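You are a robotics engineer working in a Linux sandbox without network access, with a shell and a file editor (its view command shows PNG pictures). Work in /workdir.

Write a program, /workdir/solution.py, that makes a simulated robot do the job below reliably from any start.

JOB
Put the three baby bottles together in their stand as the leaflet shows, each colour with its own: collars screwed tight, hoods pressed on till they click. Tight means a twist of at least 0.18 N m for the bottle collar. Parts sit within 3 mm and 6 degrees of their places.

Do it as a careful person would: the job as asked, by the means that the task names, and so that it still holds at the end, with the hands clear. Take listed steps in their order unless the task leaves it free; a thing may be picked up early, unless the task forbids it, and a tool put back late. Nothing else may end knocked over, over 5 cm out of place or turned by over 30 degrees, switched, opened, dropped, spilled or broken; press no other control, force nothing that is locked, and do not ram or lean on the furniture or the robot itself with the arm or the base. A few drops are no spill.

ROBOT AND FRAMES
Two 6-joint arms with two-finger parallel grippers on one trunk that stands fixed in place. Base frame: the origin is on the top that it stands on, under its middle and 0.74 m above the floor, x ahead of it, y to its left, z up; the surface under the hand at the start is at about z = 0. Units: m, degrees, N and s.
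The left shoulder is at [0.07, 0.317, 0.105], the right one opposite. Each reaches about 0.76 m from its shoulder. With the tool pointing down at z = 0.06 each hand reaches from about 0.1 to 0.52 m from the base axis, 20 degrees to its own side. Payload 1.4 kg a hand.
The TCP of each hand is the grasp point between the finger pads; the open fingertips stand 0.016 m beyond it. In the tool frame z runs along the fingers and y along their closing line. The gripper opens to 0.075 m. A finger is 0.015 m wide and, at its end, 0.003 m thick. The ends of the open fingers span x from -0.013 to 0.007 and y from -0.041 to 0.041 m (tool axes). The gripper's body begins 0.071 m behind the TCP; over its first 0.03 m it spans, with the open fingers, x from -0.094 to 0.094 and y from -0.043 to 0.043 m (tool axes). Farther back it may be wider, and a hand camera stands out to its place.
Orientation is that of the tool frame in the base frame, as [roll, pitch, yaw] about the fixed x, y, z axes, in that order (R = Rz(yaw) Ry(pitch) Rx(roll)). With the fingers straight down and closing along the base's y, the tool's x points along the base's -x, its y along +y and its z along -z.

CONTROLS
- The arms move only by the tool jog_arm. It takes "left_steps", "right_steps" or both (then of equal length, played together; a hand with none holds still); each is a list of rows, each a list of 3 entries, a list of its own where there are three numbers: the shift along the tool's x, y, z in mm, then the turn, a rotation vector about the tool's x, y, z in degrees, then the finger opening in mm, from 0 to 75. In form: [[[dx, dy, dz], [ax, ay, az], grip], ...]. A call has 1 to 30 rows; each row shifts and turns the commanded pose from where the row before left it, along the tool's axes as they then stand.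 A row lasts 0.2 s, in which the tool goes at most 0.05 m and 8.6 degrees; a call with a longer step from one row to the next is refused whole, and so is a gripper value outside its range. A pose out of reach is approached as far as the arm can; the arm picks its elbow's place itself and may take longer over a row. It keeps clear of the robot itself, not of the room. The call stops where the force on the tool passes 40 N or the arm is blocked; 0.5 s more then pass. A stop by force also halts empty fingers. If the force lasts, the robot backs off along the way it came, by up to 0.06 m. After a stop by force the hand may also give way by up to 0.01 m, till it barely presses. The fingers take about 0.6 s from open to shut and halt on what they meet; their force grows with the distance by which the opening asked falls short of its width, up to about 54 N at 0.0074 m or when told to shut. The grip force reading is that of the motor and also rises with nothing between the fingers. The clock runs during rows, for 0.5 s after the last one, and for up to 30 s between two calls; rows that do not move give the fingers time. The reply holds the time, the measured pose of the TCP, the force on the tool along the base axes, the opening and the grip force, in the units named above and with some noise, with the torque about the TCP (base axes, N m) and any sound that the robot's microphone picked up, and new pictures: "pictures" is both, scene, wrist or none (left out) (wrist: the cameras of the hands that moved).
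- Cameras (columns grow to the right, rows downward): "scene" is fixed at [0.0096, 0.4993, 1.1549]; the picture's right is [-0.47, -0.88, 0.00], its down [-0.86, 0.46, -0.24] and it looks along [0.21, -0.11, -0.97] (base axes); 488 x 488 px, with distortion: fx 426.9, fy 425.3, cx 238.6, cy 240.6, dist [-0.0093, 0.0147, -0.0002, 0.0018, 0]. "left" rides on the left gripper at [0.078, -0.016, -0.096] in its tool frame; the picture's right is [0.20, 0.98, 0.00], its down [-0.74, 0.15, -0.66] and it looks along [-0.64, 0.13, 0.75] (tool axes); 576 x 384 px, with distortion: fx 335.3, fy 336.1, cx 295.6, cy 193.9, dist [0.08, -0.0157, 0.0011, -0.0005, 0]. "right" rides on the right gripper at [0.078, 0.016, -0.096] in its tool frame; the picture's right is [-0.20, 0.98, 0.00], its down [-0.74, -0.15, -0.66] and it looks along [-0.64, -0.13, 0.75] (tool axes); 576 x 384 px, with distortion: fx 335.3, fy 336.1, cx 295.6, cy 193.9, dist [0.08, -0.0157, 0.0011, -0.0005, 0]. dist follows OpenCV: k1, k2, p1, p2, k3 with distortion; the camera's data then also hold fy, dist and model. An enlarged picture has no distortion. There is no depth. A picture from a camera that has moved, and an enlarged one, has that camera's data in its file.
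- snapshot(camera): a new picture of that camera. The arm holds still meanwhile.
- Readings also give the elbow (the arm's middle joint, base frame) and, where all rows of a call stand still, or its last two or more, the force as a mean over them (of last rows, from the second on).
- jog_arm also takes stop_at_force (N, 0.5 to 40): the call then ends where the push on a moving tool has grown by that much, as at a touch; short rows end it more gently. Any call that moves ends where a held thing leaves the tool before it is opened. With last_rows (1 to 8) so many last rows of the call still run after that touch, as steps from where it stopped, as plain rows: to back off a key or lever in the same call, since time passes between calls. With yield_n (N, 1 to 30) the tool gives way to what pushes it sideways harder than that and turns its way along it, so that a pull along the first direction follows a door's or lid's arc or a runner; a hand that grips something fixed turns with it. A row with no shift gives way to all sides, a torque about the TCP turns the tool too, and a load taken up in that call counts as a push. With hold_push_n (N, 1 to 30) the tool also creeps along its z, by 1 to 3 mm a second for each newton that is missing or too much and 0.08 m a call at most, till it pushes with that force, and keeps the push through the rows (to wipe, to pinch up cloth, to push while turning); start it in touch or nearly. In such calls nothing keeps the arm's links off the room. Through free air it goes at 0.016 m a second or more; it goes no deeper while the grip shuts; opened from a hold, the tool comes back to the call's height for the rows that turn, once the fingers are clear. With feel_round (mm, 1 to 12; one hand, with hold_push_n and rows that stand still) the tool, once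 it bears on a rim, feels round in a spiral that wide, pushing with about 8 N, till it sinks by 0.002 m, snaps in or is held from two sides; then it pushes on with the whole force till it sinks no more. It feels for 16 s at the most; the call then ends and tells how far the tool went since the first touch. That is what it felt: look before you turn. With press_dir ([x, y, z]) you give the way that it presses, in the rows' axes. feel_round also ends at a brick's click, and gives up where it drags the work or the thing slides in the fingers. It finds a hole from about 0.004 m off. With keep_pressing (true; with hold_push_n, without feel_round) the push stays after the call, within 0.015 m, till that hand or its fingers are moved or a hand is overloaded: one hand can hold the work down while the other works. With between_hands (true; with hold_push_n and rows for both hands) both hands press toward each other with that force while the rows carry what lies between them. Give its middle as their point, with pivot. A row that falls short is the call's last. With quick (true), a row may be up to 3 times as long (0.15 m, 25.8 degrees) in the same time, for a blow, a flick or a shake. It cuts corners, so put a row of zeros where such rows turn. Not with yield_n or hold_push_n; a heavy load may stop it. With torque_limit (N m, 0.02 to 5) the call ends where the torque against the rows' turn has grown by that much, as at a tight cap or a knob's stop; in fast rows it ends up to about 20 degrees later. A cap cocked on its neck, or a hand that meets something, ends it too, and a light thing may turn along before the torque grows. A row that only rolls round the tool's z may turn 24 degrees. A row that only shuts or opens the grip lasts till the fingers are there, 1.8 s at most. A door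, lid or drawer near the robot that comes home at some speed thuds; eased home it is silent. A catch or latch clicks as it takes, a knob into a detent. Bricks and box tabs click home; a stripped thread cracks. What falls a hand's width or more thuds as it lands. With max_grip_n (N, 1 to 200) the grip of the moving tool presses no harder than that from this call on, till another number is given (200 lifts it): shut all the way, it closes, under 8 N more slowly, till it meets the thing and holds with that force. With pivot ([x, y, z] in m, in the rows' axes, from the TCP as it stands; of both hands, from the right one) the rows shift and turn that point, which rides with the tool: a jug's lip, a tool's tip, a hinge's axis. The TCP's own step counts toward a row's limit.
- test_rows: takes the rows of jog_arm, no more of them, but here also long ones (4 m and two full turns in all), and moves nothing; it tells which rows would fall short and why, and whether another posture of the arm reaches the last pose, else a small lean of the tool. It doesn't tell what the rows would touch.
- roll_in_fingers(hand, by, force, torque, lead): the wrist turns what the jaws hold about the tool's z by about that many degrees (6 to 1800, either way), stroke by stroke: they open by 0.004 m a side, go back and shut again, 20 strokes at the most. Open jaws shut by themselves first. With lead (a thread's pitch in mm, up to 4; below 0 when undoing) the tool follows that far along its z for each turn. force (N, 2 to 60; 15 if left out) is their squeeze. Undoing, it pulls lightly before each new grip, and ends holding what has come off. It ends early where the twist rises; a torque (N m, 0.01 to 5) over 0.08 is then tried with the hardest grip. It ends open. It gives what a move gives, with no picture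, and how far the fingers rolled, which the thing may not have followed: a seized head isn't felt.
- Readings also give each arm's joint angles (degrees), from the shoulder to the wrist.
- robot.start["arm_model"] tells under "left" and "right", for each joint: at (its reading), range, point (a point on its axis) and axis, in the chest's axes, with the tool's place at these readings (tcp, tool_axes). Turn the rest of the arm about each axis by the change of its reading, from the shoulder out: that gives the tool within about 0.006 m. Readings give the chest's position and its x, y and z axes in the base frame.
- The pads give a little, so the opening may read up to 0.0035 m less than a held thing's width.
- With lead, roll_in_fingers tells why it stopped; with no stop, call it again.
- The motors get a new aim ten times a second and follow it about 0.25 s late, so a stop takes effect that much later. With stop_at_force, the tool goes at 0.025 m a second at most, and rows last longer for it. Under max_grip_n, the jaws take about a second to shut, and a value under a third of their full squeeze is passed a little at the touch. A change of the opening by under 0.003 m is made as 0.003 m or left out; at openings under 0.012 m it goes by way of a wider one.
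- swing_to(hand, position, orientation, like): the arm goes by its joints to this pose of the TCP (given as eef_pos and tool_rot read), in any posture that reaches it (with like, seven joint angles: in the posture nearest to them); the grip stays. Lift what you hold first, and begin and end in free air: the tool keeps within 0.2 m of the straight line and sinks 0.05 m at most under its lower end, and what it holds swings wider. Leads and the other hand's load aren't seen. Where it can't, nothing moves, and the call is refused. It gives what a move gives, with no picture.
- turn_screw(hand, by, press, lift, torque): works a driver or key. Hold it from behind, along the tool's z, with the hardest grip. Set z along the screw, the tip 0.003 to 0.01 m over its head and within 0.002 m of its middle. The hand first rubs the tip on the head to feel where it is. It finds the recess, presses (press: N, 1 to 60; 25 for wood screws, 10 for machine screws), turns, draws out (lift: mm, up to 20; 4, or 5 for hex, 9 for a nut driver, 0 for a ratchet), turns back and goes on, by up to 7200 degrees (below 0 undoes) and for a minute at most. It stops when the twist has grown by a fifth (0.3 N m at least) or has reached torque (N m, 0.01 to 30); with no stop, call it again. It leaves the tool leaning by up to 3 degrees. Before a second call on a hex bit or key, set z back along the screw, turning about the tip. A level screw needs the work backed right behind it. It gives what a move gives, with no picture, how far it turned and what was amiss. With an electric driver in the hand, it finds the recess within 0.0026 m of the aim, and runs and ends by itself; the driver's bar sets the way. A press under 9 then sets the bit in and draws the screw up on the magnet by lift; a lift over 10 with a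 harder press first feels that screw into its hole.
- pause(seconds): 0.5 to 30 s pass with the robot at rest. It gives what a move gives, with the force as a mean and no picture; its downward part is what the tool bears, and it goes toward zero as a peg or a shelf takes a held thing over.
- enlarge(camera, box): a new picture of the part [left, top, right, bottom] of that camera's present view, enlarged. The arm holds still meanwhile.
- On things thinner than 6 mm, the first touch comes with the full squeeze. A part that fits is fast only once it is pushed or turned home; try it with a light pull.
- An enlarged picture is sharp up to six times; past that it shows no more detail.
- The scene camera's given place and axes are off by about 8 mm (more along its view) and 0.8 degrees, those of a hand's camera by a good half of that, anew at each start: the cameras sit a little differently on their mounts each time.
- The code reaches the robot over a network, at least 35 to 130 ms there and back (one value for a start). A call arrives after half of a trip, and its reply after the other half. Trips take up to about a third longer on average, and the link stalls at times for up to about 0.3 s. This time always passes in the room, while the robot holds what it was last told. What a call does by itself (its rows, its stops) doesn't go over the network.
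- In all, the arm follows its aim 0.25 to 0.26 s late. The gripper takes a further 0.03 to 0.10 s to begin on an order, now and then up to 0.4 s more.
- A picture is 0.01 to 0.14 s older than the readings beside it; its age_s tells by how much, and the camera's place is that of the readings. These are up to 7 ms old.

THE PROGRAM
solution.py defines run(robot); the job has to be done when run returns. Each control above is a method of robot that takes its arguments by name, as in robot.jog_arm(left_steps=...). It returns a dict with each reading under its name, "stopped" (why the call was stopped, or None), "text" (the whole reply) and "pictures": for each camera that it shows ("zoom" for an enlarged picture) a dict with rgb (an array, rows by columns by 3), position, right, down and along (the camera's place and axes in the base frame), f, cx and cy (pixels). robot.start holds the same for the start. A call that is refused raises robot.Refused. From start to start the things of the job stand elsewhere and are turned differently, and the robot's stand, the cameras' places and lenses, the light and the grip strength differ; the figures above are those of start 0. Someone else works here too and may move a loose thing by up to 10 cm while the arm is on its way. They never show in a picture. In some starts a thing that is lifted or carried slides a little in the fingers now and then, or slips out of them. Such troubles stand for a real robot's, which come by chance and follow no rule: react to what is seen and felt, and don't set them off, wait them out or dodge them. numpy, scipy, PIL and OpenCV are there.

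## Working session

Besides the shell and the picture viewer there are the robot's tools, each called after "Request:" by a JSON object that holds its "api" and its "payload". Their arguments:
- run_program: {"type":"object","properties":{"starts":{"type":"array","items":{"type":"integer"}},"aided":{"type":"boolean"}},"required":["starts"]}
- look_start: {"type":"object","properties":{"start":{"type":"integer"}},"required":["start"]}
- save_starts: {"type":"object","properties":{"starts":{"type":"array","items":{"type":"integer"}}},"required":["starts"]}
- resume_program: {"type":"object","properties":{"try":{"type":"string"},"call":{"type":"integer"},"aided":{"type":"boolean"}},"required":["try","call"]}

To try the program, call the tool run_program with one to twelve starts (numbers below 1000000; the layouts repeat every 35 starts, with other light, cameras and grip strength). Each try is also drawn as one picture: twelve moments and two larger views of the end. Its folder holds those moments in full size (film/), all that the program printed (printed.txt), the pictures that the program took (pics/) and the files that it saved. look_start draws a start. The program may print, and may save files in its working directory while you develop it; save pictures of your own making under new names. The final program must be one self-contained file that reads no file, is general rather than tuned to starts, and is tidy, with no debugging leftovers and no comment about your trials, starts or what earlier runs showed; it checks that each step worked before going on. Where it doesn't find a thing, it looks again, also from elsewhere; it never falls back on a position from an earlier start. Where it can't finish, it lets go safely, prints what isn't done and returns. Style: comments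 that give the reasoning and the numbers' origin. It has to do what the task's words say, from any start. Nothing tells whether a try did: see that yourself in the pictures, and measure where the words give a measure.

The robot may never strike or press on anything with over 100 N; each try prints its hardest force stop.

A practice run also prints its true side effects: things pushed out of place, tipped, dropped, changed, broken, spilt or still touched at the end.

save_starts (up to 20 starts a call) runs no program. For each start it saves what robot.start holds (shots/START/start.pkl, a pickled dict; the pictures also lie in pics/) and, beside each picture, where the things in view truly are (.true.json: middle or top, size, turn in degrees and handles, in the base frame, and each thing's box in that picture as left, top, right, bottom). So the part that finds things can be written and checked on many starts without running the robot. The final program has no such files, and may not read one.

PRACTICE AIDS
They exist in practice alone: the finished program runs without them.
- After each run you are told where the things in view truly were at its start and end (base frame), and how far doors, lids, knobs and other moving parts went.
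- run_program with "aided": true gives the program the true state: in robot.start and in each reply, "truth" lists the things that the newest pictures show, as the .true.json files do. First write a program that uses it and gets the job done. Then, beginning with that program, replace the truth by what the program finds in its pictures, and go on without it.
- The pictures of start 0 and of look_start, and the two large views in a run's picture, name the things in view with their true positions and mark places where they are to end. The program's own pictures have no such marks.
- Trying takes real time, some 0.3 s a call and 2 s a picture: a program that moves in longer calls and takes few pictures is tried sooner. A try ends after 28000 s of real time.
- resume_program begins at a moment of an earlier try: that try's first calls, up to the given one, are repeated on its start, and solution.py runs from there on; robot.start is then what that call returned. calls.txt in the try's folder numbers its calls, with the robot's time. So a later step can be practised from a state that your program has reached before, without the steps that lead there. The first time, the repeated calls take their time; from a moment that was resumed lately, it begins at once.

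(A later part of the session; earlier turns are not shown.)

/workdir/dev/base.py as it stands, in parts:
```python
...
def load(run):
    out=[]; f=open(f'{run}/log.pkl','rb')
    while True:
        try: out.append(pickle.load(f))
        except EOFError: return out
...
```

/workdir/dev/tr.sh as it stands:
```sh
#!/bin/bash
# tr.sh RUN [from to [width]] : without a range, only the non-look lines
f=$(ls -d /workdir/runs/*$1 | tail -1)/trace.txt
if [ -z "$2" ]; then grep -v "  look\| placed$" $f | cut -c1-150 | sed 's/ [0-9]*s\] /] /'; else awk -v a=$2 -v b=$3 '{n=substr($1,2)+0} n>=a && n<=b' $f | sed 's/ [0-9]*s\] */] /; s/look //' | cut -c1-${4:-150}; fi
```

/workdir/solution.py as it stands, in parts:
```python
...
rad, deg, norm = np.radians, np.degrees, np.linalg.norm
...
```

Request:
{"api": "run_program", "payload": {"starts": [55,61,62,63,64,65,66,67], "aided": true}}

```text
start 55: the program ran to its end; ended at 1522 s after 851 calls; force stops 0; side effects: none; picture: runs/050_start55/film.png
truly, at the start (base frame, m): bottle stand middle [0.367, 0.23, 0.016], turned 109.0 degrees; baby bottle middle [0.254, 0.621, 0.063], turned -112.0 degrees; bottle vent middle [0.173, 0.495, 0.02], turned -118.0 degrees; bottle teat middle [0.069, 0.473, 0.019], turned 159.0 degrees; baby bottle middle [0.349, 0.637, 0.063], turned 124.0 degrees; bottle vent middle [0.399, 0.425, 0.016], turned 156.0 degrees; bottle teat middle [0.301, 0.406, 0.024], turned 3.0 degrees; baby bottle middle [0.024, 0.625, 0.026], turned -94.0 degrees; bottle vent middle [0.394, 0.54, 0.02], turned -115.0 degrees; bottle teat middle [0.233, 0.43, 0.027], turned 157.0 degrees; bottle collar middle [0.382, -0.095, 0.022], turned 122.0 degrees; teat hood middle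 [0.355, -0.184, 0.032], turned -76.0 degrees; bottle collar middle [0.082, -0.094, 0.018], turned -43.0 degrees; teat hood middle [0.284, 0.031, 0.032], turned 168.0 degrees; bottle collar middle [0.268, -0.057, 0.022], turned 135.0 degrees; leaflet middle [0.565, 0.22, 0.133], turned -90.0 degrees
truly, at the end (base frame, m): bottle stand middle [0.368, 0.23, 0.016], turned 110.0 degrees; baby bottle middle [0.339, 0.313, 0.064], turned 95.0 degrees; teat hood middle [0.398, 0.146, 0.15], turned -41.0 degrees; bottle collar middle [0.369, 0.23, 0.12], turned 87.0 degrees; teat hood middle [0.369, 0.23, 0.15], turned 174.0 degrees; bottle collar middle [0.339, 0.313, 0.12], turned 111.0 degrees; teat hood middle [0.339, 0.313, 0.15], turned -12.0 degrees; drying board middle [0.276, 0.537, 0.022], turned -90.0 degrees
293 the beige teat does not sit in its place
656 the left arm was stopped in row 7 (left hand): the held thing left the tool; the 
END [6.0, 6.0, 6.0] MB 232 troubles 4 calls 851 robot 1522 wall 2597 cpu 169

start 61: the program ran to its end; ended at 1636 s after 887 calls; force stops 0; side effects: none; picture: runs/050_start61/film.png
truly, at the start (base frame, m): bottle stand middle [0.328, -0.014, 0.016], turned 39.0 degrees; baby bottle middle [0.352, 0.487, 0.026], turned 2.0 degrees; bottle vent middle [0.196, 0.304, 0.012], turned 176.0 degrees; bottle teat middle [0.094, 0.151, 0.019], turned -35.0 degrees; baby bottle middle [0.438, 0.361, 0.063], turned 122.0 degrees; bottle vent middle [0.352, 0.251, 0.02], turned -141.0 degrees; bottle teat middle [0.53, 0.175, 0.027], turned -167.0 degrees; baby bottle middle [0.266, 0.48, 0.026], turned -2.0 degrees; bottle vent middle [0.523, 0.287, 0.016], turned 81.0 degrees; bottle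 teat middle [0.458, 0.205, 0.027], turned 54.0 degrees; bottle collar middle [0.543, -0.348, 0.022], turned 179.0 degrees; teat hood middle [0.404, -0.315, 0.032], turned -123.0 degrees; bottle collar middle [0.239, -0.24, 0.019], turned 85.0 degrees; teat hood middle [0.326, -0.396, 0.032], turned 111.0 degrees; bottle collar middle [0.439, -0.238, 0.019], turned 173.0 degrees; teat hood middle [0.212, -0.363, 0.029], turned -101.0 degrees
truly, at the end (base frame, m): bottle stand middle [0.327, -0.014, 0.016], turned 38.0 degrees; baby bottle middle [0.259, -0.069, 0.064], turned -31.0 degrees; baby bottle middle [0.328, -0.014, 0.064], turned 38.0 degrees; baby bottle middle [0.397, 0.04, 0.064], turned 110.0 degrees; bottle collar middle [0.259, -0.069, 0.12], turned -80.0 degrees; teat hood middle [0.259, -0.069, 0.15], turned -77.0 degrees; bottle collar middle [0.328, -0.014, 0.12], turned -35.0 degrees; teat hood middle [0.328, -0.014, 0.15], turned 146.0 degrees; bottle collar middle [0.397, 0.04, 0.12], turned 16.0 degrees; teat hood middle [0.397, 0.04, 0.15], turned 157.0 degrees; yellow towel middle [0.284, 0.696, 0.014], its own corners [[0.158, 0.568, 0.001], [0.37, 0.578, 0.002], [0.381, 0.819, 0.001], [0.188, 0.813, 0.001]], 34% lying open; drying board middle [0.384, -0.368, 0.004], turned -93.0 degrees; drying board middle [0.375, 0.285, 0.022], turned -90.0 degrees
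242 the blue vent does not sit in its place
331 the blue vent is no longer where it was
END [6.0, 6.0, 6.0] MB 239 troubles 4 calls 887 robot 1636 wall 2655 cpu 114

start 62: the program ran to its end; ended at 1575 s after 921 calls; force stops 0; side effects: none; picture: runs/050_start62/film.png
truly, at the start (base frame, m): bottle stand middle [0.326, -0.14, 0.016], turned -20.0 degrees; baby bottle middle [0.359, 0.272, 0.063], turned 83.0 degrees; bottle vent middle [0.2, 0.074, 0.017], turned 90.0 degrees; bottle teat middle [0.159, 0.133, 0.019], turned -99.0 degrees; baby bottle middle [0.614, 0.176, 0.026], turned -91.0 degrees; bottle vent middle [0.388, 0.146, 0.02], turned -86.0 degrees; bottle teat middle [0.5, 0.316, 0.023], turned 94.0 degrees; baby bottle middle [0.226, 0.138, 0.063], turned 173.0 degrees; bottle vent middle [0.464, 0.191, 0.02], turned -51.0 degrees; bottle teat middle [0.446, 0.086, 0.027], turned 31.0 degrees; bottle collar middle [0.453, -0.431, 0.022], turned -48.0 degrees; teat hood middle [0.429, -0.539, 0.032], turned 47.0 degrees; bottle collar middle [0.282, -0.337, 0.022], turned -62.0 degrees; teat hood middle [0.551, -0.557, 0.028], turned 27.0 degrees; bottle collar middle [0.372, -0.331, 0.02], turned 117.0 degrees; teat hood middle [0.148, -0.443, 0.024], turned 106.0 degrees
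truly, at the end (base frame, m): bottle stand middle [0.326, -0.14, 0.016], turned -20.0 degrees; baby bottle middle [0.244, -0.109, 0.064], turned -60.0 degrees; bottle vent middle [0.408, -0.17, 0.09], turned -107.0 degrees; bottle teat middle [0.244, -0.109, 0.146], turned 140.0 degrees; baby bottle middle [0.327, -0.14, 0.064], turned 39.0 degrees; bottle teat middle [0.409, -0.17, 0.146], turned 179.0 degrees; baby bottle middle [0.409, -0.17, 0.064], turned -5.0 degrees; bottle vent middle [0.327, -0.139, 0.09], turned 97.0 degrees; bottle teat middle [0.326, -0.139, 0.146], turned -7.0 degrees; bottle collar middle [0.244, -0.109, 0.12], turned -143.0 degrees; teat hood middle [0.244, -0.109, 0.15], turned 129.0 degrees; bottle collar middle [0.327, -0.14, 0.12], turned 117.0 degrees; teat hood middle [0.327, -0.14, 0.15], turned 77.0 degrees; bottle collar middle [0.409, -0.17, 0.12], turned 165.0 degrees; drip dish middle [0.095, 0.565, 0.023], turned -90.0 degrees; wooden knob middle [0.008, 0.565, 0.028], turned -90.0 degrees
173 the right arm was stopped in row 5 (right hand): the held thing left the tool; th
260 the blue vent does not sit in its place
END [6.0, 6.0, 6.0] MB 234 troubles 5 calls 921 robot 1575 wall 2563 cpu 108

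start 63: the program ran to its end; ended at 2243 s after 1243 calls; force stops 1, the hardest at 40 N; side effects: none; picture: runs/050_start63/film.png
truly, at the start (base frame, m): bottle stand middle [0.279, 0.203, 0.016], turned -174.0 degrees; baby bottle middle [0.25, 0.711, 0.063], turned 0.0 degrees; bottle vent middle [0.064, 0.676, 0.012], turned 92.0 degrees; bottle teat middle [0.134, 0.564, 0.027], turned -35.0 degrees; baby bottle middle [0.368, 0.7, 0.063], turned 17.0 degrees; bottle vent middle [0.227, 0.582, 0.02], turned 145.0 degrees; bottle teat middle [0.448, 0.532, 0.019], turned -101.0 degrees; baby bottle middle [0.15, 0.642, 0.063], turned -13.0 degrees; bottle vent middle [0.206, 0.477, 0.016], turned 90.0 degrees; bottle teat middle [0.325, 0.493, 0.027], turned 151.0 degrees; teat hood middle [0.284, -0.144, 0.032], turned 56.0 degrees; bottle collar middle [0.139, -0.176, 0.022], turned 12.0 degrees; teat hood middle [0.409, -0.109, 0.032], turned 50.0 degrees; bottle collar middle [0.276, -0.032, 0.022], turned 159.0 degrees; teat hood middle [0.105, -0.059, 0.032], turned -165.0 degrees; leaflet middle [0.565, 0.25, 0.133], turned -88.0 degrees
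truly, at the end (base frame, m): bottle stand middle [0.279, 0.203, 0.016], turned -174.0 degrees; baby bottle middle [0.367, 0.211, 0.064], turned -116.0 degrees; baby bottle middle [0.279, 0.203, 0.064], turned -154.0 degrees; bottle vent middle [0.28, 0.203, 0.09], turned 88.0 degrees; bottle collar middle [0.367, 0.212, 0.12], turned 111.0 degrees; teat hood middle [0.367, 0.212, 0.15], turned 100.0 degrees; bottle collar middle [0.279, 0.203, 0.12], turned -115.0 degrees; teat hood middle [0.279, 0.203, 0.15], turned 69.0 degrees; teat hood middle [0.192, 0.194, 0.15], turned 140.0 degrees; drying board middle [0.252, 0.593, 0.022], turned -98.0 degrees
108 the green bottle is no longer where it was
265 the blue vent does not sit in its place
END [6.0, 6.0, 6.0] MB 234 troubles 10 calls 1243 robot 2243 wall 3141 cpu 154

start 64: the program ran to its end; ended at 1379 s after 805 calls; force stops 0; side effects: none; picture: runs/050_start64/film.png
truly, at the start (base frame, m): bottle stand middle [0.378, 0.036, 0.016], turned -4.0 degrees; baby bottle middle [0.375, 0.45, 0.063], turned -90.0 degrees; bottle vent middle [0.182, 0.323, 0.012], turned -134.0 degrees; bottle teat middle [0.174, 0.433, 0.019], turned 118.0 degrees; baby bottle middle [0.439, 0.287, 0.063], turned -126.0 degrees; bottle vent middle [0.375, 0.373, 0.05], turned -90.0 degrees; bottle teat middle [0.549, 0.33, 0.023], turned 72.0 degrees; baby bottle middle [0.302, 0.479, 0.063], turned 171.0 degrees; bottle vent middle [0.534, 0.405, 0.017], turned -161.0 degrees; bottle teat middle [0.521, 0.256, 0.024], turned -147.0 degrees; bottle collar middle [0.315, -0.195, 0.022], turned -79.0 degrees; teat hood middle [0.34, -0.348, 0.032], turned 61.0 degrees; teat hood middle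 [0.422, -0.276, 0.032], turned 92.0 degrees; bottle collar middle [0.471, -0.367, 0.022], turned -161.0 degrees; teat hood middle [0.256, -0.309, 0.032], turned 172.0 degrees; drying board middle [0.346, -0.253, 0.004], turned -99.0 degrees
truly, at the end (base frame, m): bottle stand middle [0.379, 0.036, 0.016], turned -4.0 degrees; baby bottle middle [0.291, 0.042, 0.064], turned -121.0 degrees; bottle vent middle [0.468, 0.031, 0.09], turned -58.0 degrees; bottle teat middle [0.379, 0.036, 0.146], turned 61.0 degrees; baby bottle middle [0.467, 0.031, 0.064], turned 65.0 degrees; bottle teat middle [0.467, 0.031, 0.146], turned -128.0 degrees; bottle collar middle [0.291, 0.042, 0.12], turned -108.0 degrees; teat hood middle [0.291, 0.042, 0.15], turned 153.0 degrees; bottle collar middle [0.38, 0.037, 0.12], turned -99.0 degrees; bottle collar middle [0.467, 0.031, 0.12], turned 130.0 degrees; teat hood middle [0.467, 0.031, 0.15], turned 124.0 degrees; drip dish middle [0.095, 0.765, 0.023], turned -90.0 degrees; wooden knob middle [0.008, 0.765, 0.028], turned -90.0 degrees; drying board middle [0.375, 0.385, 0.022], turned -90.0 degrees; drying board middle [0.346, -0.253, 0.004], turned -99.0 degrees; drying board middle [0.055, 0.81, 0.004], turned -90.0 degrees
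224 the left arm was out of reach
234 the left arm was out of reach
END [6.0, 6.0, 6.0] MB 235 troubles 5 calls 805 robot 1379 wall 2453 cpu 84

start 65: the program ran to its end; ended at 1581 s after 939 calls; force stops 0; side effects: none; picture: runs/050_start65/film.png
truly, at the start (base frame, m): bottle stand middle [0.425, 0.161, 0.016], turned 54.0 degrees; baby bottle middle [0.401, 0.582, 0.063], turned 147.0 degrees; bottle vent middle [0.225, 0.418, 0.016], turned -77.0 degrees; bottle teat middle [0.079, 0.451, 0.019], turned 138.0 degrees; baby bottle middle [0.527, 0.578, 0.063], turned 23.0 degrees; bottle vent middle [0.317, 0.441, 0.02], turned 148.0 degrees; bottle teat middle [0.423, 0.371, 0.027], turned -95.0 degrees; baby bottle middle [0.259, 0.687, 0.026], turned 6.0 degrees; bottle vent middle [0.424, 0.5, 0.02], turned 162.0 degrees; bottle teat middle [0.512, 0.354, 0.024], turned 147.0 degrees; bottle collar middle [0.547, -0.094, 0.02], turned -153.0 degrees; teat hood middle [0.365, -0.062, 0.032], turned -158.0 degrees; bottle collar middle [0.268, -0.153, 0.022], turned -19.0 degrees; teat hood middle [0.438, -0.28, 0.029], turned 169.0 degrees; bottle collar middle [0.446, -0.118, 0.022], turned 120.0 degrees; teat hood middle [0.286, -0.262, 0.032], turned 175.0 degrees
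truly, at the end (base frame, m): bottle stand middle [0.425, 0.161, 0.016], turned 55.0 degrees; teat hood middle [0.425, 0.161, 0.15], turned -83.0 degrees; bottle collar middle [0.476, 0.233, 0.12], turned 34.0 degrees; teat hood middle [0.476, 0.233, 0.15], turned -148.0 degrees; drying board middle [0.376, 0.486, 0.022], turned -90.0 degrees; drip dish middle [0.095, 0.865, 0.023], turned -90.0 degrees; wooden knob middle [0.008, 0.865, 0.028], turned -90.0 degrees
306 the green bottle is no longer where it was
310 the green bottle is no longer where it was
END [6.0, 6.0, 6.0] MB 230 troubles 6 calls 939 robot 1581 wall 2557 cpu 103

start 66: the program ran to its end; ended at 1809 s after 933 calls; force stops 0; side effects: none; picture: runs/050_start66/film.png
truly, at the start (base frame, m): bottle stand middle [0.296, -0.042, 0.016], turned 123.0 degrees; baby bottle middle [0.336, 0.366, 0.063], turned -92.0 degrees; bottle vent middle [0.173, 0.161, 0.012], turned 167.0 degrees; bottle teat middle [0.245, 0.174, 0.024], turned -51.0 degrees; baby bottle middle [0.581, 0.34, 0.026], turned 93.0 degrees; bottle vent middle [0.437, 0.204, 0.02], turned -125.0 degrees; bottle teat middle [0.315, 0.324, 0.027], turned -116.0 degrees; baby bottle middle [0.254, 0.397, 0.063], turned 44.0 degrees; bottle vent middle [0.401, 0.384, 0.02], turned 57.0 degrees; bottle teat middle [0.547, 0.412, 0.019], turned 113.0 degrees; bottle collar middle [0.323, -0.468, 0.02], turned -148.0 degrees; teat hood middle [0.32, -0.287, 0.032], turned -32.0 degrees; bottle collar middle [0.211, -0.242, 0.021], turned 129.0 degrees; teat hood middle [0.463, -0.21, 0.03], turned 71.0 degrees; bottle collar middle [0.41, -0.307, 0.022], turned 168.0 degrees; teat hood middle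 [0.219, -0.382, 0.032], turned -92.0 degrees
truly, at the end (base frame, m): bottle stand middle [0.311, -0.068, 0.016], turned 129.0 degrees; baby bottle middle [0.366, -0.136, 0.064], turned 117.0 degrees; bottle teat middle [0.311, -0.068, 0.146], turned -82.0 degrees; bottle teat middle [0.366, -0.137, 0.146], turned 162.0 degrees; baby bottle middle [0.256, 0.0, 0.064], turned -30.0 degrees; bottle vent middle [0.366, -0.137, 0.09], turned -25.0 degrees; bottle collar middle [0.366, -0.136, 0.12], turned 154.0 degrees; teat hood middle [0.366, -0.136, 0.15], turned -74.0 degrees; bottle collar middle [0.311, -0.068, 0.12], turned 23.0 degrees; teat hood middle [0.311, -0.068, 0.15], turned 49.0 degrees; bottle collar middle [0.256, 0.0, 0.12], turned 152.0 degrees; teat hood middle [0.256, 0.0, 0.15], turned -62.0 degrees; drip dish middle [0.095, 0.665, 0.023], turned -90.0 degrees; drying board middle [0.055, 0.71, 0.004], turned -90.0 degrees; yellow towel middle [0.284, 0.696, 0.015], its own corners [[0.179, 0.569, 0.001], [0.37, 0.578, 0.002], [0.381, 0.819, 0.001], [0.188, 0.813, 0.001]], 33% lying open; drying board middle [0.369, -0.356, 0.004], turned -90.0 degrees
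304 the beige teat does not sit in its place
315 the left arm was stopped in row 5 (left hand): the held thing left the tool; the 
END [6.0, 6.0, 6.0] MB 244 troubles 3 calls 933 robot 1808 wall 2706 cpu 184

start 67: the program ran to its end; ended at 1360 s after 828 calls; force stops 0; side effects: none; picture: runs/050_start67/film.png
truly, at the start (base frame, m): bottle stand middle [0.406, 0.252, 0.016], turned 50.0 degrees; baby bottle middle [0.341, 0.601, 0.063], turned -114.0 degrees; bottle vent middle [0.228, 0.591, 0.016], turned -78.0 degrees; bottle teat middle [0.103, 0.585, 0.019], turned 147.0 degrees; baby bottle middle [0.615, 0.696, 0.026], turned 90.0 degrees; bottle vent middle [0.484, 0.494, 0.02], turned -66.0 degrees; bottle teat middle [0.341, 0.508, 0.027], turned 77.0 degrees; baby bottle middle [0.269, 0.38, 0.026], turned -7.0 degrees; bottle vent middle [0.513, 0.583, 0.02], turned -154.0 degrees; bottle teat middle [0.444, 0.67, 0.027], turned 109.0 degrees; bottle collar middle [0.467, -0.022, 0.022], turned 170.0 degrees; teat hood middle [0.473, -0.176, 0.028], turned 38.0 degrees; bottle collar middle [0.159, -0.048, 0.014], turned 65.0 degrees; teat hood middle [0.368, -0.16, 0.032], turned 19.0 degrees; teat hood middle [0.269, -0.166, 0.032], turned -164.0 degrees; drying board middle [0.375, 0.585, 0.022], turned -90.0 degrees
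truly, at the end (base frame, m): bottle stand middle [0.408, 0.252, 0.016], turned 50.0 degrees; baby bottle middle [0.351, 0.186, 0.064], turned 49.0 degrees; baby bottle middle [0.408, 0.252, 0.064], turned -97.0 degrees; baby bottle middle [0.466, 0.319, 0.064], turned 29.0 degrees; bottle collar middle [0.351, 0.186, 0.12], turned -101.0 degrees; teat hood middle [0.351, 0.186, 0.15], turned 96.0 degrees; bottle collar middle [0.408, 0.252, 0.12], turned 16.0 degrees; teat hood middle [0.408, 0.252, 0.15], turned 57.0 degrees; bottle collar middle [0.466, 0.319, 0.12], turned 39.0 degrees; teat hood middle [0.466, 0.319, 0.15], turned -86.0 degrees; drying board middle [0.375, 0.585, 0.022], turned -90.0 degrees
256 the blue vent does not sit in its place
391 the beige teat is no longer where it was
END [6.0, 6.0, 6.0] MB 234 troubles 3 calls 828 robot 1360 wall 2342 cpu 78
```

```bash
cd /workdir; cp old/solution_run038.py solution.py; for s in 55 61 62 63 64 65 66 67; do echo == $s; grep "SHOVE\|DENY\|trouble\|review\|nudge\| tap" runs/050_start$s/trace.txt | grep -v look | cut -c1-150; done; python3 - <<'E'
import sys; sys.path.insert(0,'/workdir/dev')
from lk import *
L=load('/workdir/runs/050_start66'); last=None
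for n,name,k,d in L:
    for t in d.get('truth') or []:
        if t['name']=='bottle stand':
            c=np.array(t['centre'])
            if last is None or norm(c-last)>.0015: print(n,name,c,t['yaw'],'prev seen',ln if last is not None else None); last=c
            ln=n
E
```

```text
== 55
[293 537s] DENY teat 
[293 537s] trouble: the beige teat does not sit in its place
[324 604s] tap beige teat
[656 1194s] trouble: the left arm was stopped in row 7 (left hand): the held thing left the tool; the commanded pose is now the measured one
[702 1273s] SHOVE yellow hood [0.01 0.01 0.  ] 3.041976942469335
[704 1277s] trouble: the yellow collar is no longer where it was
[708 1283s] trouble: the yellow collar is no longer where it was
[719 1301s] review yellow collar  [0.34 0.32 0.01]
[731 1328s] review yellow collar done [0.34 0.31 0.01]
== 61
[242 487s] DENY vent 
[242 487s] trouble: the blue vent does not sit in its place
[276 540s] review green bottle  [ 0.33 -0.01  0.01]
[289 569s] review green ring done [ 0.33 -0.01  0.01]
[329 639s] SHOVE beige teat [-0.01 -0.02  0.  ] 7.2295637959038155
[331 643s] trouble: the blue vent is no longer where it was
[334 646s] trouble: the blue vent is no longer where it was
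[343 662s] review blue vent  [ 0.31 -0.04  0.01]
[356 692s] review green bottle done [ 0.33 -0.01  0.01]
[406 769s] trouble: the right arm was stopped in row 4 (right hand): the held thing left the tool; the commanded pose is now the measured one
== 62
[173 359s] trouble: the right arm was stopped in row 5 (right hand): the held thing left the tool; the commanded pose is now the measured one
[260 513s] DENY vent 
[260 513s] trouble: the blue vent does not sit in its place
[398 730s] SHOVE beige teat [ 0.01 -0.01  0.  ] -9.015360999591381
[399 732s] trouble: the left arm was stopped in row 6 (left hand): the held thing left the tool; the commanded pose is now the measured one
[414 764s] trouble: the right arm was stopped in row 4 (right hand): the held thing left the tool; the commanded pose is now the measured one
[417 769s] trouble: the blue vent is no longer where it was
[426 785s] review blue vent  [ 0.41 -0.19  0.01]
[438 807s] review yellow bottle done [ 0.41 -0.17  0.01]
== 63
[108 243s] trouble: the green bottle is no longer where it was
[265 485s] DENY vent forgotten
[265 485s] trouble: the blue vent does not sit in its place
[277 507s] SHOVE blue vent [ 0.03 -0.03  0.  ] 3.812045350002751
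[283 515s] trouble: the green bottle is no longer where it was
[292 531s] review green bottle  [0.31 0.18 0.01]
[304 554s] review green ring done [0.28 0.2  0.01]
[364 632s] trouble: the blue vent does not go in
[438 750s] trouble: the yellow bottle is no longer where it was
[448 768s] review yellow bottle  [0.19 0.19 0.01]
[461 795s] review yellow ring done [0.19 0.2  0.01]
[575 1028s] trouble: no blue vent found
[636 1159s] trouble: no blue vent found
[645 1175s] tap blue vent
[661 1202s] trouble: the beige teat is no longer where it was
[719 1285s] trouble: the left arm was stopped in row 4 (left hand): the held thing left the tool; the commanded pose is now the measured one
[729 1307s] trouble: the left arm was stopped in row 2 (left hand): the force on the tool passed its limit at 40 N (the readings are from after the st
[732 1313s] nudge beige teat [0.48 0.56 0.01] axis [ 0.71  0.58 -0.39] left from [0.51 0.58 0.03] to [0.46 0.55 0.03] z [ 0.54 -0.29 -0.79] 0.3s
[744 1338s] nudge beige teat [0.48 0.55 0.02] axis [ 0.74  0.57 -0.36] left from [0.51 0.56 0.03] to [0.46 0.55 0.03] z [ 0.31 -0.13 -0.94] 0.3s
[754 1366s] nudge beige teat [0.47 0.56 0.01] axis [ 0.48 -0.73 -0.48] left from [0.5  0.58 0.03] to [0.45 0.55 0.03] z [ 0.68 -0.09 -0.72] 0.3s
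[764 1394s] nudge beige teat [0.44 0.53 0.01] axis [ 0.59 -0.69 -0.42] left from [0.47 0.55 0.03] to [0.42 0.52 0.03] z [ 0.6  -0.19 -0.78] 0.3s
[774 1423s] nudge beige teat [0.43 0.52 0.01] axis [ 0.84 -0.38 -0.39] left from [0.45 0.53 0.03] to [0.41 0.51 0.03] z [ 0.26  0.09 -0.96] 0.4s
[784 1450s] nudge beige teat [0.44 0.47 0.01] axis [ 0.66  0.65 -0.38] left from [0.48 0.49 0.03] to [0.42 0.47 0.03] z [ 0.22 -0.13 -0.97] 0.4s
== 64
[224 430s] trouble: the left arm was out of reach
[234 449s] trouble: the left arm was out of reach
[279 521s] DENY teat 
[279 521s] trouble: the beige teat does not sit in its place
[293 540s] SHOVE beige teat [-0.02 -0.01  0.  ] 3.892220247439063
[295 544s] trouble: the blue vent is no longer where it was
[298 547s] trouble: the blue vent is no longer where it was
[308 566s] review blue vent  [0.27 0.03 0.01]
[320 589s] review pink bottle done [0.29 0.04 0.01]
== 65
[298 557s] SHOVE blue vent [-0.02  0.02  0.  ] 2.394640624296715
[306 565s] trouble: the green bottle is no longer where it was
[310 571s] trouble: the green bottle is no longer where it was
[321 588s] review green bottle  [0.4  0.18 0.01]
[334 613s] review green ring done [0.42 0.16 0.01]
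[385 690s] DENY teat 
[385 690s] trouble: the beige teat does not sit in its place
[419 764s] trouble: the left arm was stopped in row 7 (left hand): the held thing left the tool; the commanded pose is now the measured one
[468 810s] trouble: the beige teat does not go in
[492 846s] trouble: the grip on the beige teat failed at 11 mm
== 66
[304 562s] DENY teat forgotten
[304 562s] trouble: the beige teat does not sit in its place
[315 582s] trouble: the left arm was stopped in row 5 (left hand): the held thing left the tool; the commanded pose is now the measured one
[355 641s] SHOVE beige teat [ 0.02 -0.01  0.  ] 1.6685786375374692
[385 679s] trouble: the beige teat does not sit in its place
[390 693s] nudge beige teat [ 0.36 -0.19  0.01] axis [ 0.58  0.72 -0.37] left from [ 0.32 -0.14  0.03] to [ 0.36 -0.21  0.03] z [ 0.59 -0.33 -0.73] 0.
[397 717s] review beige teat  [ 0.32 -0.05  0.01]
[411 754s] review blue vent done [ 0.31 -0.07  0.01]
[414 760s] nudge beige teat [ 0.39 -0.2   0.01] axis [ 0.09  0.93 -0.36] right from [ 0.41 -0.18  0.03] to [ 0.38 -0.22  0.03] z [-0.04  0.15 -0.99] 0
[426 795s] nudge beige teat [ 0.37 -0.21  0.02] axis [ 0.36  0.92 -0.12] left from [ 0.33 -0.18  0.03] to [ 0.37 -0.22  0.03] z [ 0.68 -0.24 -0.69] 0.
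[445 857s] nudge beige teat [ 0.39 -0.21  0.01] axis [-0.06  0.92 -0.38] right from [ 0.41 -0.18  0.03] to [ 0.38 -0.23  0.03] z [-0.04 -0.03 -1.  ] 0
[457 899s] nudge beige teat [ 0.39 -0.21  0.01] axis [ 0.06  0.94 -0.35] right from [ 0.4  -0.17  0.03] to [ 0.39 -0.24  0.03] z [-0.05  0.47 -0.88] 0
[467 930s] nudge beige teat [ 0.37 -0.21  0.01] axis [ 0.41  0.84 -0.36] left from [ 0.32 -0.15  0.03] to [ 0.37 -0.22  0.03] z [ 0.47 -0.45 -0.76] 0.
[483 985s] nudge beige teat [ 0.37 -0.21  0.02] axis [ 0.44  0.83 -0.36] right from [ 0.34 -0.19  0.03] to [ 0.37 -0.23  0.03] z [ 0.28  0.29 -0.92] 0
[501 1040s] nudge beige teat [ 0.41 -0.2   0.01] axis [-0.75  0.55 -0.38] right from [ 0.44 -0.17  0.03] to [ 0.4  -0.21  0.03] z [-0.09 -0.01 -1.  ] 
[511 1070s] nudge beige teat [ 0.38 -0.21  0.01] axis [ 0.06  0.93 -0.37] right from [ 0.34 -0.18  0.02] to [ 0.38 -0.23  0.02] z [ 0.79 -0.19 -0.59] 
== 67
[108 233s] nudge green bottle [0.63 0.7  0.02] axis [ 1.   -0.01 -0.01] left from [0.61 0.7  0.05] to [0.56 0.7  0.05] z [ 0.69  0.16 -0.7 ] 0.1s
[108 233s] nudge green bottle [0.63 0.7  0.02] axis [ 1.   -0.01 -0.01] left from [0.61 0.7  0.05] to [0.56 0.7  0.05] z [ 0.69  0.16 -0.7 ] 0.2s
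[256 467s] DENY vent 
[256 467s] trouble: the blue vent does not sit in its place
[389 647s] SHOVE pink collar [-0.02 -0.    0.  ] -4.720116833390883
[391 650s] trouble: the beige teat is no longer where it was
[395 655s] trouble: the beige teat is no longer where it was
[405 671s] review beige teat  [0.31 0.19 0.01]
[417 695s] review blue vent done [0.34 0.19 0.01]
0 start [ 0.296 -0.042  0.016] 123.0 prev seen None
396 jog_arm [ 0.31  -0.069  0.016] 128.0 prev seen 395
420 jog_arm [ 0.31  -0.067  0.016] 128.0 prev seen 419
473 jog_arm [ 0.31  -0.069  0.016] 129.0 prev seen 472
```

```bash
cd /workdir; dev/tr.sh 050_start63 300 520 170 | head -130; echo ...; dev/tr.sh 050_start63 570 735 170 | grep -v "find<\|^\[[0-9]*\] .  find " | head -70
```

```text
[300] l  inspect<review gr81/6 pr78/6 bv98/4 bv70/8 e(0.9,1.7,-0.7) t77/78 bt82/9 pb70/10 yb59/4 gb79/10 e(2.6,0.3,-0.9) t0/0
[302] l  inspect<review gr90/6 pr88/6 yr88/4 gh94/10 yh90/3 bv93/4 pb65/10 yb85/5 gb78/7 e(2.1,0.8,-1.0) t0/0
[304] l  inspect<review pc70/9 yr44/3? yc92/10 gh96/3 ph83/10 yh86/10 yb67/10
[304] review green ring done [0.28 0.2  0.01]
[305] l  sitting<accept pc73/9 yr45/3? yc92/10 gh94/3 ph82/10 yh88/10 yb68/10
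[307] l  inspect<sitting gr77/6 pc78/5 yc82/5 gh91/10 bv88/6 pb56/8 yb48/4? gb49/10! e(2.3,0.6,-0.9) t0/0
[309] l  inspect<sitting gr73/3 pc78/10 yc91/10 gh89/10 pb72/6 gb54/10 e(2.5,-0.4,-0.7) t2/0
[309] sits True [ 0.8  -0.61 -0.55] tilt 1.8
[309] green bottle placed
[311] l  inspect<find pr79/6 yc97/4 bv97/4 bv93/10 bt90/10 pb59/10 gb65/7 e(2.9,0.8,-0.6) t0/0
[311] grip blue vent [0.21 0.39 0.02] axis [0.41 0.89 0.22] left lean 45 h 75 q [ 49.  20. 118.  74.   9. -14.] 0.3s
[313] l  check<pick bv80/10 e(0.9,1.5,-0.0) t77/78
[316] l  check<pick bv66/9 e(1.0,1.5,0.3) t78/78
[320] l  watch<pick bv*89/8 e(1.0,1.6,0.1) t78/78
[320] put blue vent lean 46 open 0.0352 q [-81. -48. 136.  72. -42. -61.]
[322] l  watch<line_up bv*88/8 e(4.9,-0.4,-0.3) t3/3 gh93/3 bv95/3 pb81/4
[326] l  watch<line_up bv*87/8 e(3.5,-2.8,-2.0) t3/2 gh91/4
[330] l  watch<line_up bv*91/8 e(4.1,-1.8,-1.7) t1/1 bv96/3
[334] l  watch<line_up bv*91/8 e(4.1,-2.1,-1.8) t1/2 bv95/3
[340] l  watch<line_up bv*26/4? e(10.1,-5.3,14.9) t3/9 pc93/4 gh93/10 yb4/5! e(7.6,-0.9,-2.8) t1/9 gb55/3
[344] l  watch<line_up bv*18/4? e(-1.2,3.7,17.8) t1/1 pc92/5 gh94/10 gb80/3 yb86/5 e(1.6,1.6,0.3) t1/1
[346] l  watch<line_up bv*26/4? e(0.2,1.3,17.8) t0/0 pc90/5 gh93/10 gb78/3 yb81/5 e(1.7,0.5,0.3) t1/0
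[352] l  watch<line_up bv*20/5? e(2.7,1.9,18.5) t0/0 pc92/5 gh94/10 pb6/3? yb81/5 e(1.5,-0.2,0.4) t1/0 gb76/3
[358] l  watch<line_up bv*28/5? e(0.6,2.4,17.6) t0/0 pc90/5 gh93/10 yb82/5 e(1.9,0.6,0.4) t1/0 gb77/3
[361] l  watch<line_up bv*20/5? e(0.9,0.1,19.0) t1/0 pc91/5 gh94/10 yb82/5 e(1.6,0.5,0.4) t1/0 gb80/3
[364] trouble: the blue vent does not go in
[365] back_out [0.19 0.19 0.16]
[366] back_out [0.19 0.19 0.21]
[366] set_down blue vent
[368] l  watch<set_down bv*12/8! e(2.5,-24.6,-29.4) t78/136
[369] l  watch<set_down bv*15/9! e(2.5,-24.6,-29.4) t78/136
[371] let_go off [0. 0. 0.] F [ 0.3 -0.4  1.8] 
[374] l  set_down bv20/10! e(-22.2,-41.4,-31.3) t78/180 +blue vent[0.23 0.41 0.02]
[376] l  inspect<find bv4/8! e(-22.2,-41.4,-31.3) t78/180 bv88/8 bt87/10 bt91/10 bt83/10
[378] l  inspect<find bv76/8 bv2/9! bt91/6 bt90/10 -blue vent
[380] l  inspect<find bv80/10 bt91/10 bt87/10
[380] grip blue vent [0.23 0.41 0.02] axis [-0.    0.01 -1.  ] left lean 140 h 36 q [ 76.   8. 130.  70.  30. -44.] 3.0s
[382] l  check<pick yr83/3 bv92/7 e(1.5,1.7,1.0) t180/180 bt93/10
[385] l  check<pick bv90/7 e(1.6,1.8,0.9) t180/180 bt59/3
[391] l  watch<pick bv*94/5 e(1.7,1.0,1.9) t180/180 yr91/4 bt92/10
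[391] set_down blue vent
[394] l  watch<set_down bv*87/5 e(3.7,1.3,-2.9) t104/103
[398] let_go off [0. 0. 0.] F [-0.4 -0.6  1.1] 
[401] l  set_down bv26/6? e(-9.8,-6.2,16.1) t105/78
[404] r  inspect<find bv24/10! +blue vent[ 0.34 -0.23  0.01] -blue vent
[406] r  inspect<find yc79/6 gc80/9 ph93/10 bv74/10
[406] grip blue vent [ 0.34 -0.23  0.01] axis [ 0.14 -0.97  0.2 ] right lean 50 h 75 q [-12.  19. 116.  55. -26.  68.] 0.3s
[408] r  check<pick ph97/3 bv92/10 e(1.9,1.8,-3.9) t78/78
[411] r  check<pick bv90/10 e(1.9,1.4,-3.1) t77/78
[416] r  watch<pick bv*96/9 e(1.5,1.7,-3.6) t77/78
[416] put blue vent lean 50 open 0.0348 q [ 65.  30.  73.  43. -39. -44.]
[418] r  watch<line_up bv*92/9 e(3.3,0.6,-1.6) t0/2 bt97/10 bt89/10
[422] r  watch<line_up bv*92/8 e(2.2,2.4,-2.3) t5/7 bt97/8 bt88/10
[426] r  watch<line_up bv*93/8 e(1.5,2.7,-2.3) t3/5 bt98/4 bt84/10
[430] r  watch<line_up bv*96/8 e(1.3,3.1,-2.2) t4/5 bt87/10
[434] r  watch<line_up bv*41/5? e(-12.4,12.4,19.1) t15/10 bt28/8! yb70/4? e(-5.4,3.6,-2.6) t1/10
[438] r  watch<line_up bv*35/4? e(-10.4,8.3,17.4) t1/8 yb5/5! e(-3.4,3.6,-2.6) t1/8 bt49/10!
[438] trouble: the yellow bottle is no longer where it was
[439] back_out [0.19 0.19 0.15]
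[440] back_out [0.19 0.19 0.2 ]
[440] set_down blue vent
[442] r  watch<set_down bv*29/10! e(-5.4,21.1,-37.9) t78/153 gc90/3 ph98/3
[443] r  watch<set_down bv*28/9! e(-5.4,21.1,-37.9) t78/153 gc89/3 ph98/3
[445] let_go off [0. 0. 0.] F [0.5 0.7 0.9] 
[448] r  set_down gc93/3 bv16/10! +blue vent[ 0.25 -0.26  0.02] -blue vent
[448] review yellow bottle  [0.19 0.19 0.01]
[457] l  inspect<review gr83/6 pc69/3 pr83/5 yr89/4 pb66/6 yb74/5 e(2.7,1.1,0.4) t1/0 gb69/10
[459] l  inspect<review pc83/10 pr87/4 yc95/10 ph90/4 pb80/10 gb39/7!
[461] l  inspect<review gr80/5 pc84/10 pr91/3 yr63/6 gh92/7 bv96/4 pb65/8 yb60/10 e(2.1,0.7,0.3) t1/0 gb74/4
[461] review yellow ring done [0.19 0.2  0.01]
[462] l  sitting<accept gr84/5 pc84/10 pr93/3 yr62/6 gh92/7 bv96/4 pb59/8 yb60/10 e(1.8,0.4,0.3) t1/0 gb74/4
[462] sits True [-0.02 -0.06  0.02] tilt 0.9
[462] yellow bottle placed
[465] r  inspect<find pc96/3 pr94/3 yc81/6 gh94/10 ph91/10 bv85/10
[465] grip blue vent [ 0.25 -0.26  0.02] axis [ 0. -0. -1.] right lean 140 h 36 q [-27.   6. 133.  65. -33.  52.] 2.7s
[467] r  check<pick gc79/10 ph97/3 bv88/6 e(1.2,1.3,-1.8) t180/180
[470] r  check<pick gc84/8 bv87/6 e(1.3,1.4,-1.7) t180/180
[474] r  watch<pick bv*89/4 e(1.5,1.2,-1.7) t180/180 gc79/10 ph96/3
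[474] set_down blue vent
[476] r  watch<set_down bv*91/4 e(1.1,2.4,-2.4) t106/105
[478] let_go off [0. 0. 0.] F [0.4 0.3 0.9] 
[481] r  set_down bv59/4 e(11.5,-8.5,6.4) t92/78
[483] r  inspect<find bv50/9 +blue vent[ 0.32 -0.23  0.01] -blue vent
[485] r  inspect<find gh87/9 ph93/4 bv79/10
[485] grip blue vent [ 0.32 -0.23  0.01] axis [ 0.7  -0.69  0.2 ] right lean 60 h 75 q [ -0.  23. 105.  65. -13.  43.] 0.3s
[487] r  check<pick bv94/9 e(3.3,0.5,-2.6) t78/78
[490] r  check<pick bv91/9 e(3.2,0.6,-2.7) t78/78
[494] r  watch<pick bv*99/8 e(2.4,0.6,-4.1) t77/78
[494] put blue vent lean 58 open 0.0352 q [66. 21. 96.  4. -3. -0.]
[496] r  watch<line_up bv*92/8 e(3.6,0.4,-1.0) t2/1 bv91/3
[498] r  watch<line_up bv*92/8 e(2.5,-0.0,-1.7) t0/1 bv90/3 bt83/7
[501] r  watch<line_up bv*83/4 e(3.3,0.8,-1.4) t0/1 bt89/10 pb97/10 gb87/5 e(2.6,-0.5,-0.9) t0/0
[503] r  watch<line_up bv*81/4 e(2.7,0.9,-0.6) t0/1 bv73/3 bt92/10 pb96/10 gb89/5 e(2.6,-0.5,-0.9) t0/0
[504] let_go off [-1.6  -1.42  7.96] F [-0.5  0.1  0.8] 
[507] r  sitting<accept bt88/7
[510] l  inspect<sitting gr76/3 bv89/4 bv87/7 e(2.6,-0.2,-2.5) t1/0 pb61/9 gb58/10 e(1.6,-0.9,-0.9) t0/0
[510] sits True [ 0.26  0.61 -1.64] tilt 1.1
[510] blue vent placed
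[512] l  find pr86/6 bt93/10 bt83/10
[514] l  find bt89/10 bt90/6
[516] l  find gr76/3 yr70/4 bt94/7 gb63/3 e(1.4,-0.7,-0.9) t0/0
[518] l  find bt96/3 bt95/10
...
[575] trouble: no blue vent found
[636] trouble: no blue vent found
[643] l  inspect<find gr76/3 pc79/10 yr64/6 yc92/10 gh90/10 ph75/4 bv97/3 bv94/7 yb58/10 pb64/3 gb80/3 e(1.5,-0.9,-0.8) t0/0
[645] l  inspect<find gr60/4 pc77/10 pr77/4 yr60/3 bv89/10 bv81/7 e(1.8,-1.0,-1.5) t0/0 bv83/7 yb52/10
[645] tap blue vent
[647] l  push_down gr85/3 pc77/10 yc95/10 ph88/9 bv94/3 bv91/7 e(3.0,-1.2,-1.7) t1/0 yb60/6 e(2.3,-0.7,0.3) t1/0 gb76/8
[653] press F [-2.   0.4  7.8]  
[657] l  sitting<accept gr91/3 pc79/9 yc95/10 ph87/8 bv89/3 bv90/7 e(2.3,-0.0,-0.9) t1/0 gb75/8
[657] sits True [ 0.1  -0.05 -1.21] tilt 0.7
[657] blue vent placed
[659] l  inspect<find bt92/10 bt88/10
[659] grip beige teat [0.33 0.49 0.02] axis [-0.01 -0.01  1.  ] left lean 25 h 31 q [ 39.  -4. 127.  31.   2.   5.] 0.2s
[661] l  check<pick bt8/6! bt83/10
[661] trouble: the beige teat is no longer where it was
[664] l  inspect<find bt85/10 bt80/8 bt5/10! +beige teat[0.26 0.53 0.02]
[666] l  inspect<find bt86/10 bt88/10 bt14/6! -beige teat
[666] grip beige teat [0.14 0.57 0.02] axis [ 0.   -0.01  1.  ] left lean 30 h 31 q [ 85. -15. 136.  33.  17.  33.] 0.2s
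[668] l  check<pick bt97/5 e(1.5,0.6,1.6) t1/0 bt81/9
[671] l  check<pick bt87/10 e(1.5,0.6,1.6) t1/0 bt91/10
[675] l  watch<pick bt*91/7 e(-0.3,-1.1,3.2) t1/1 bt84/8
[675] put beige teat lean 30 open 0.0104 q [-17. -13. 109.  54.   2.   4.]
[677] l  watch<line_up bt*88/7 e(0.1,1.3,0.8) t1/2 bv92/4 e(1.8,-0.1,-2.2) t0/0
[680] l  watch<line_up bt*84/7 e(-0.8,0.6,0.5) t0/1 bv87/4 e(1.8,-0.1,-2.2) t0/0
[682] l  watch<line_up bt*89/7 e(-0.9,1.4,1.4) t1/0 bv86/3 e(1.8,-0.1,-2.2) t0/0
[684] let_go off [ 3.36 -1.77  1.67] F [-0.7  0.9  7.4] 
[687] l  sitting<accept bt91/6 e(1.6,0.3,-0.3) t1/0
[687] sits True [-1.58  0.38  1.2 ] tilt 0.7
[687] beige teat placed
[689] l  inspect<find bt95/10
[689] grip beige teat [0.27 0.53 0.02] axis [-0.   -0.01  1.  ] left lean 25 h 31 q [ 49.  -6. 128.  35. -11. -25.] 0.2s
[691] l  check<pick bt96/5 e(1.2,1.1,1.1) t0/0
[694] l  check<pick bt72/10 e(1.2,1.0,1.1) t1/0
[698] l  watch<pick bt*91/7 e(0.2,-0.5,1.7) t1/0
[698] put beige teat lean 26 open 0.01 q [-50. -39. 121.  74.  -9. -20.]
[700] l  watch<line_up bt*88/7 e(1.8,0.7,0.8) t1/2 pc89/10 yc94/10 gh94/10 ph86/9 bv92/4 bv92/5 e(1.5,0.2,-0.1) t0/0 bt88/10 gb79/8 pb64/5
[702] l  watch<line_up bt*88/7 e(2.7,0.5,1.3) t0/1 gr84/3 pc83/10 yc95/10 gh94/10 ph89/10 bv92/4 bv88/4 e(1.6,0.2,-0.1) t0/0 gb83/8 bt86/9 pb79/5
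[704] l  watch<line_up bt*82/7 e(2.4,0.8,1.1) t0/2 gr93/3 pc85/10 yc94/10 gh94/10 ph90/8 bv91/3 bv94/3 e(1.5,0.3,-0.1) t1/0 gb80/7 bt86/5 pb81/5
[705] let_go off [ 2.2  -1.05  0.86] F [0.1 0.3 5.3] 
[708] l  sitting<accept pc86/10 yc89/10 gh93/10 ph82/10 bv89/5 pb64/5 gb75/9 bt84/10 bt95/6 e(2.2,-0.8,-0.1) t0/0
[708] sits True [-0.19 -0.75 -0.27] tilt 0.3
[708] beige teat placed
[710] l  inspect<find bt79/10
[710] grip beige teat [0.45 0.53 0.01] axis [ 0.   -0.01  1.  ] left lean 25 h 31 q [33. 23. 97. 35.  1.  4.] 0.2s
[712] l  check<pick bt86/5 e(1.2,1.0,0.2) t1/0
[715] l  check<pick bt85/10 e(1.2,1.0,0.2) t1/0
[719] trouble: the left arm was stopped in row 4 (left hand): the held thing left the tool; the commanded pose is now the measured one
[726] l  inspect<find bt78/10
[726] grip SNUG beige teat [0.48 0.56 0.01] axis [ 0.72  0.59 -0.36] left lean 120 h 31 q [36. 55. 47. 68.  8. -8.] 0.5s
[728] l  check<pick bt26/3? e(1.7,1.2,0.2) t111/111
[729] trouble: the left arm was stopped in row 2 (left hand): the force on the tool passed its limit at 40 N (the readings are from after the stop); the commanded pose is
[732] l  inspect<find bt92/10 e(2.0,1.6,-1.0) t113/111
[732] nudge beige teat [0.48 0.56 0.01] axis [ 0.71  0.58 -0.39] left from [0.51 0.58 0.03] to [0.46 0.55 0.03] z [ 0.54 -0.29 -0.79] 0.3s
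```

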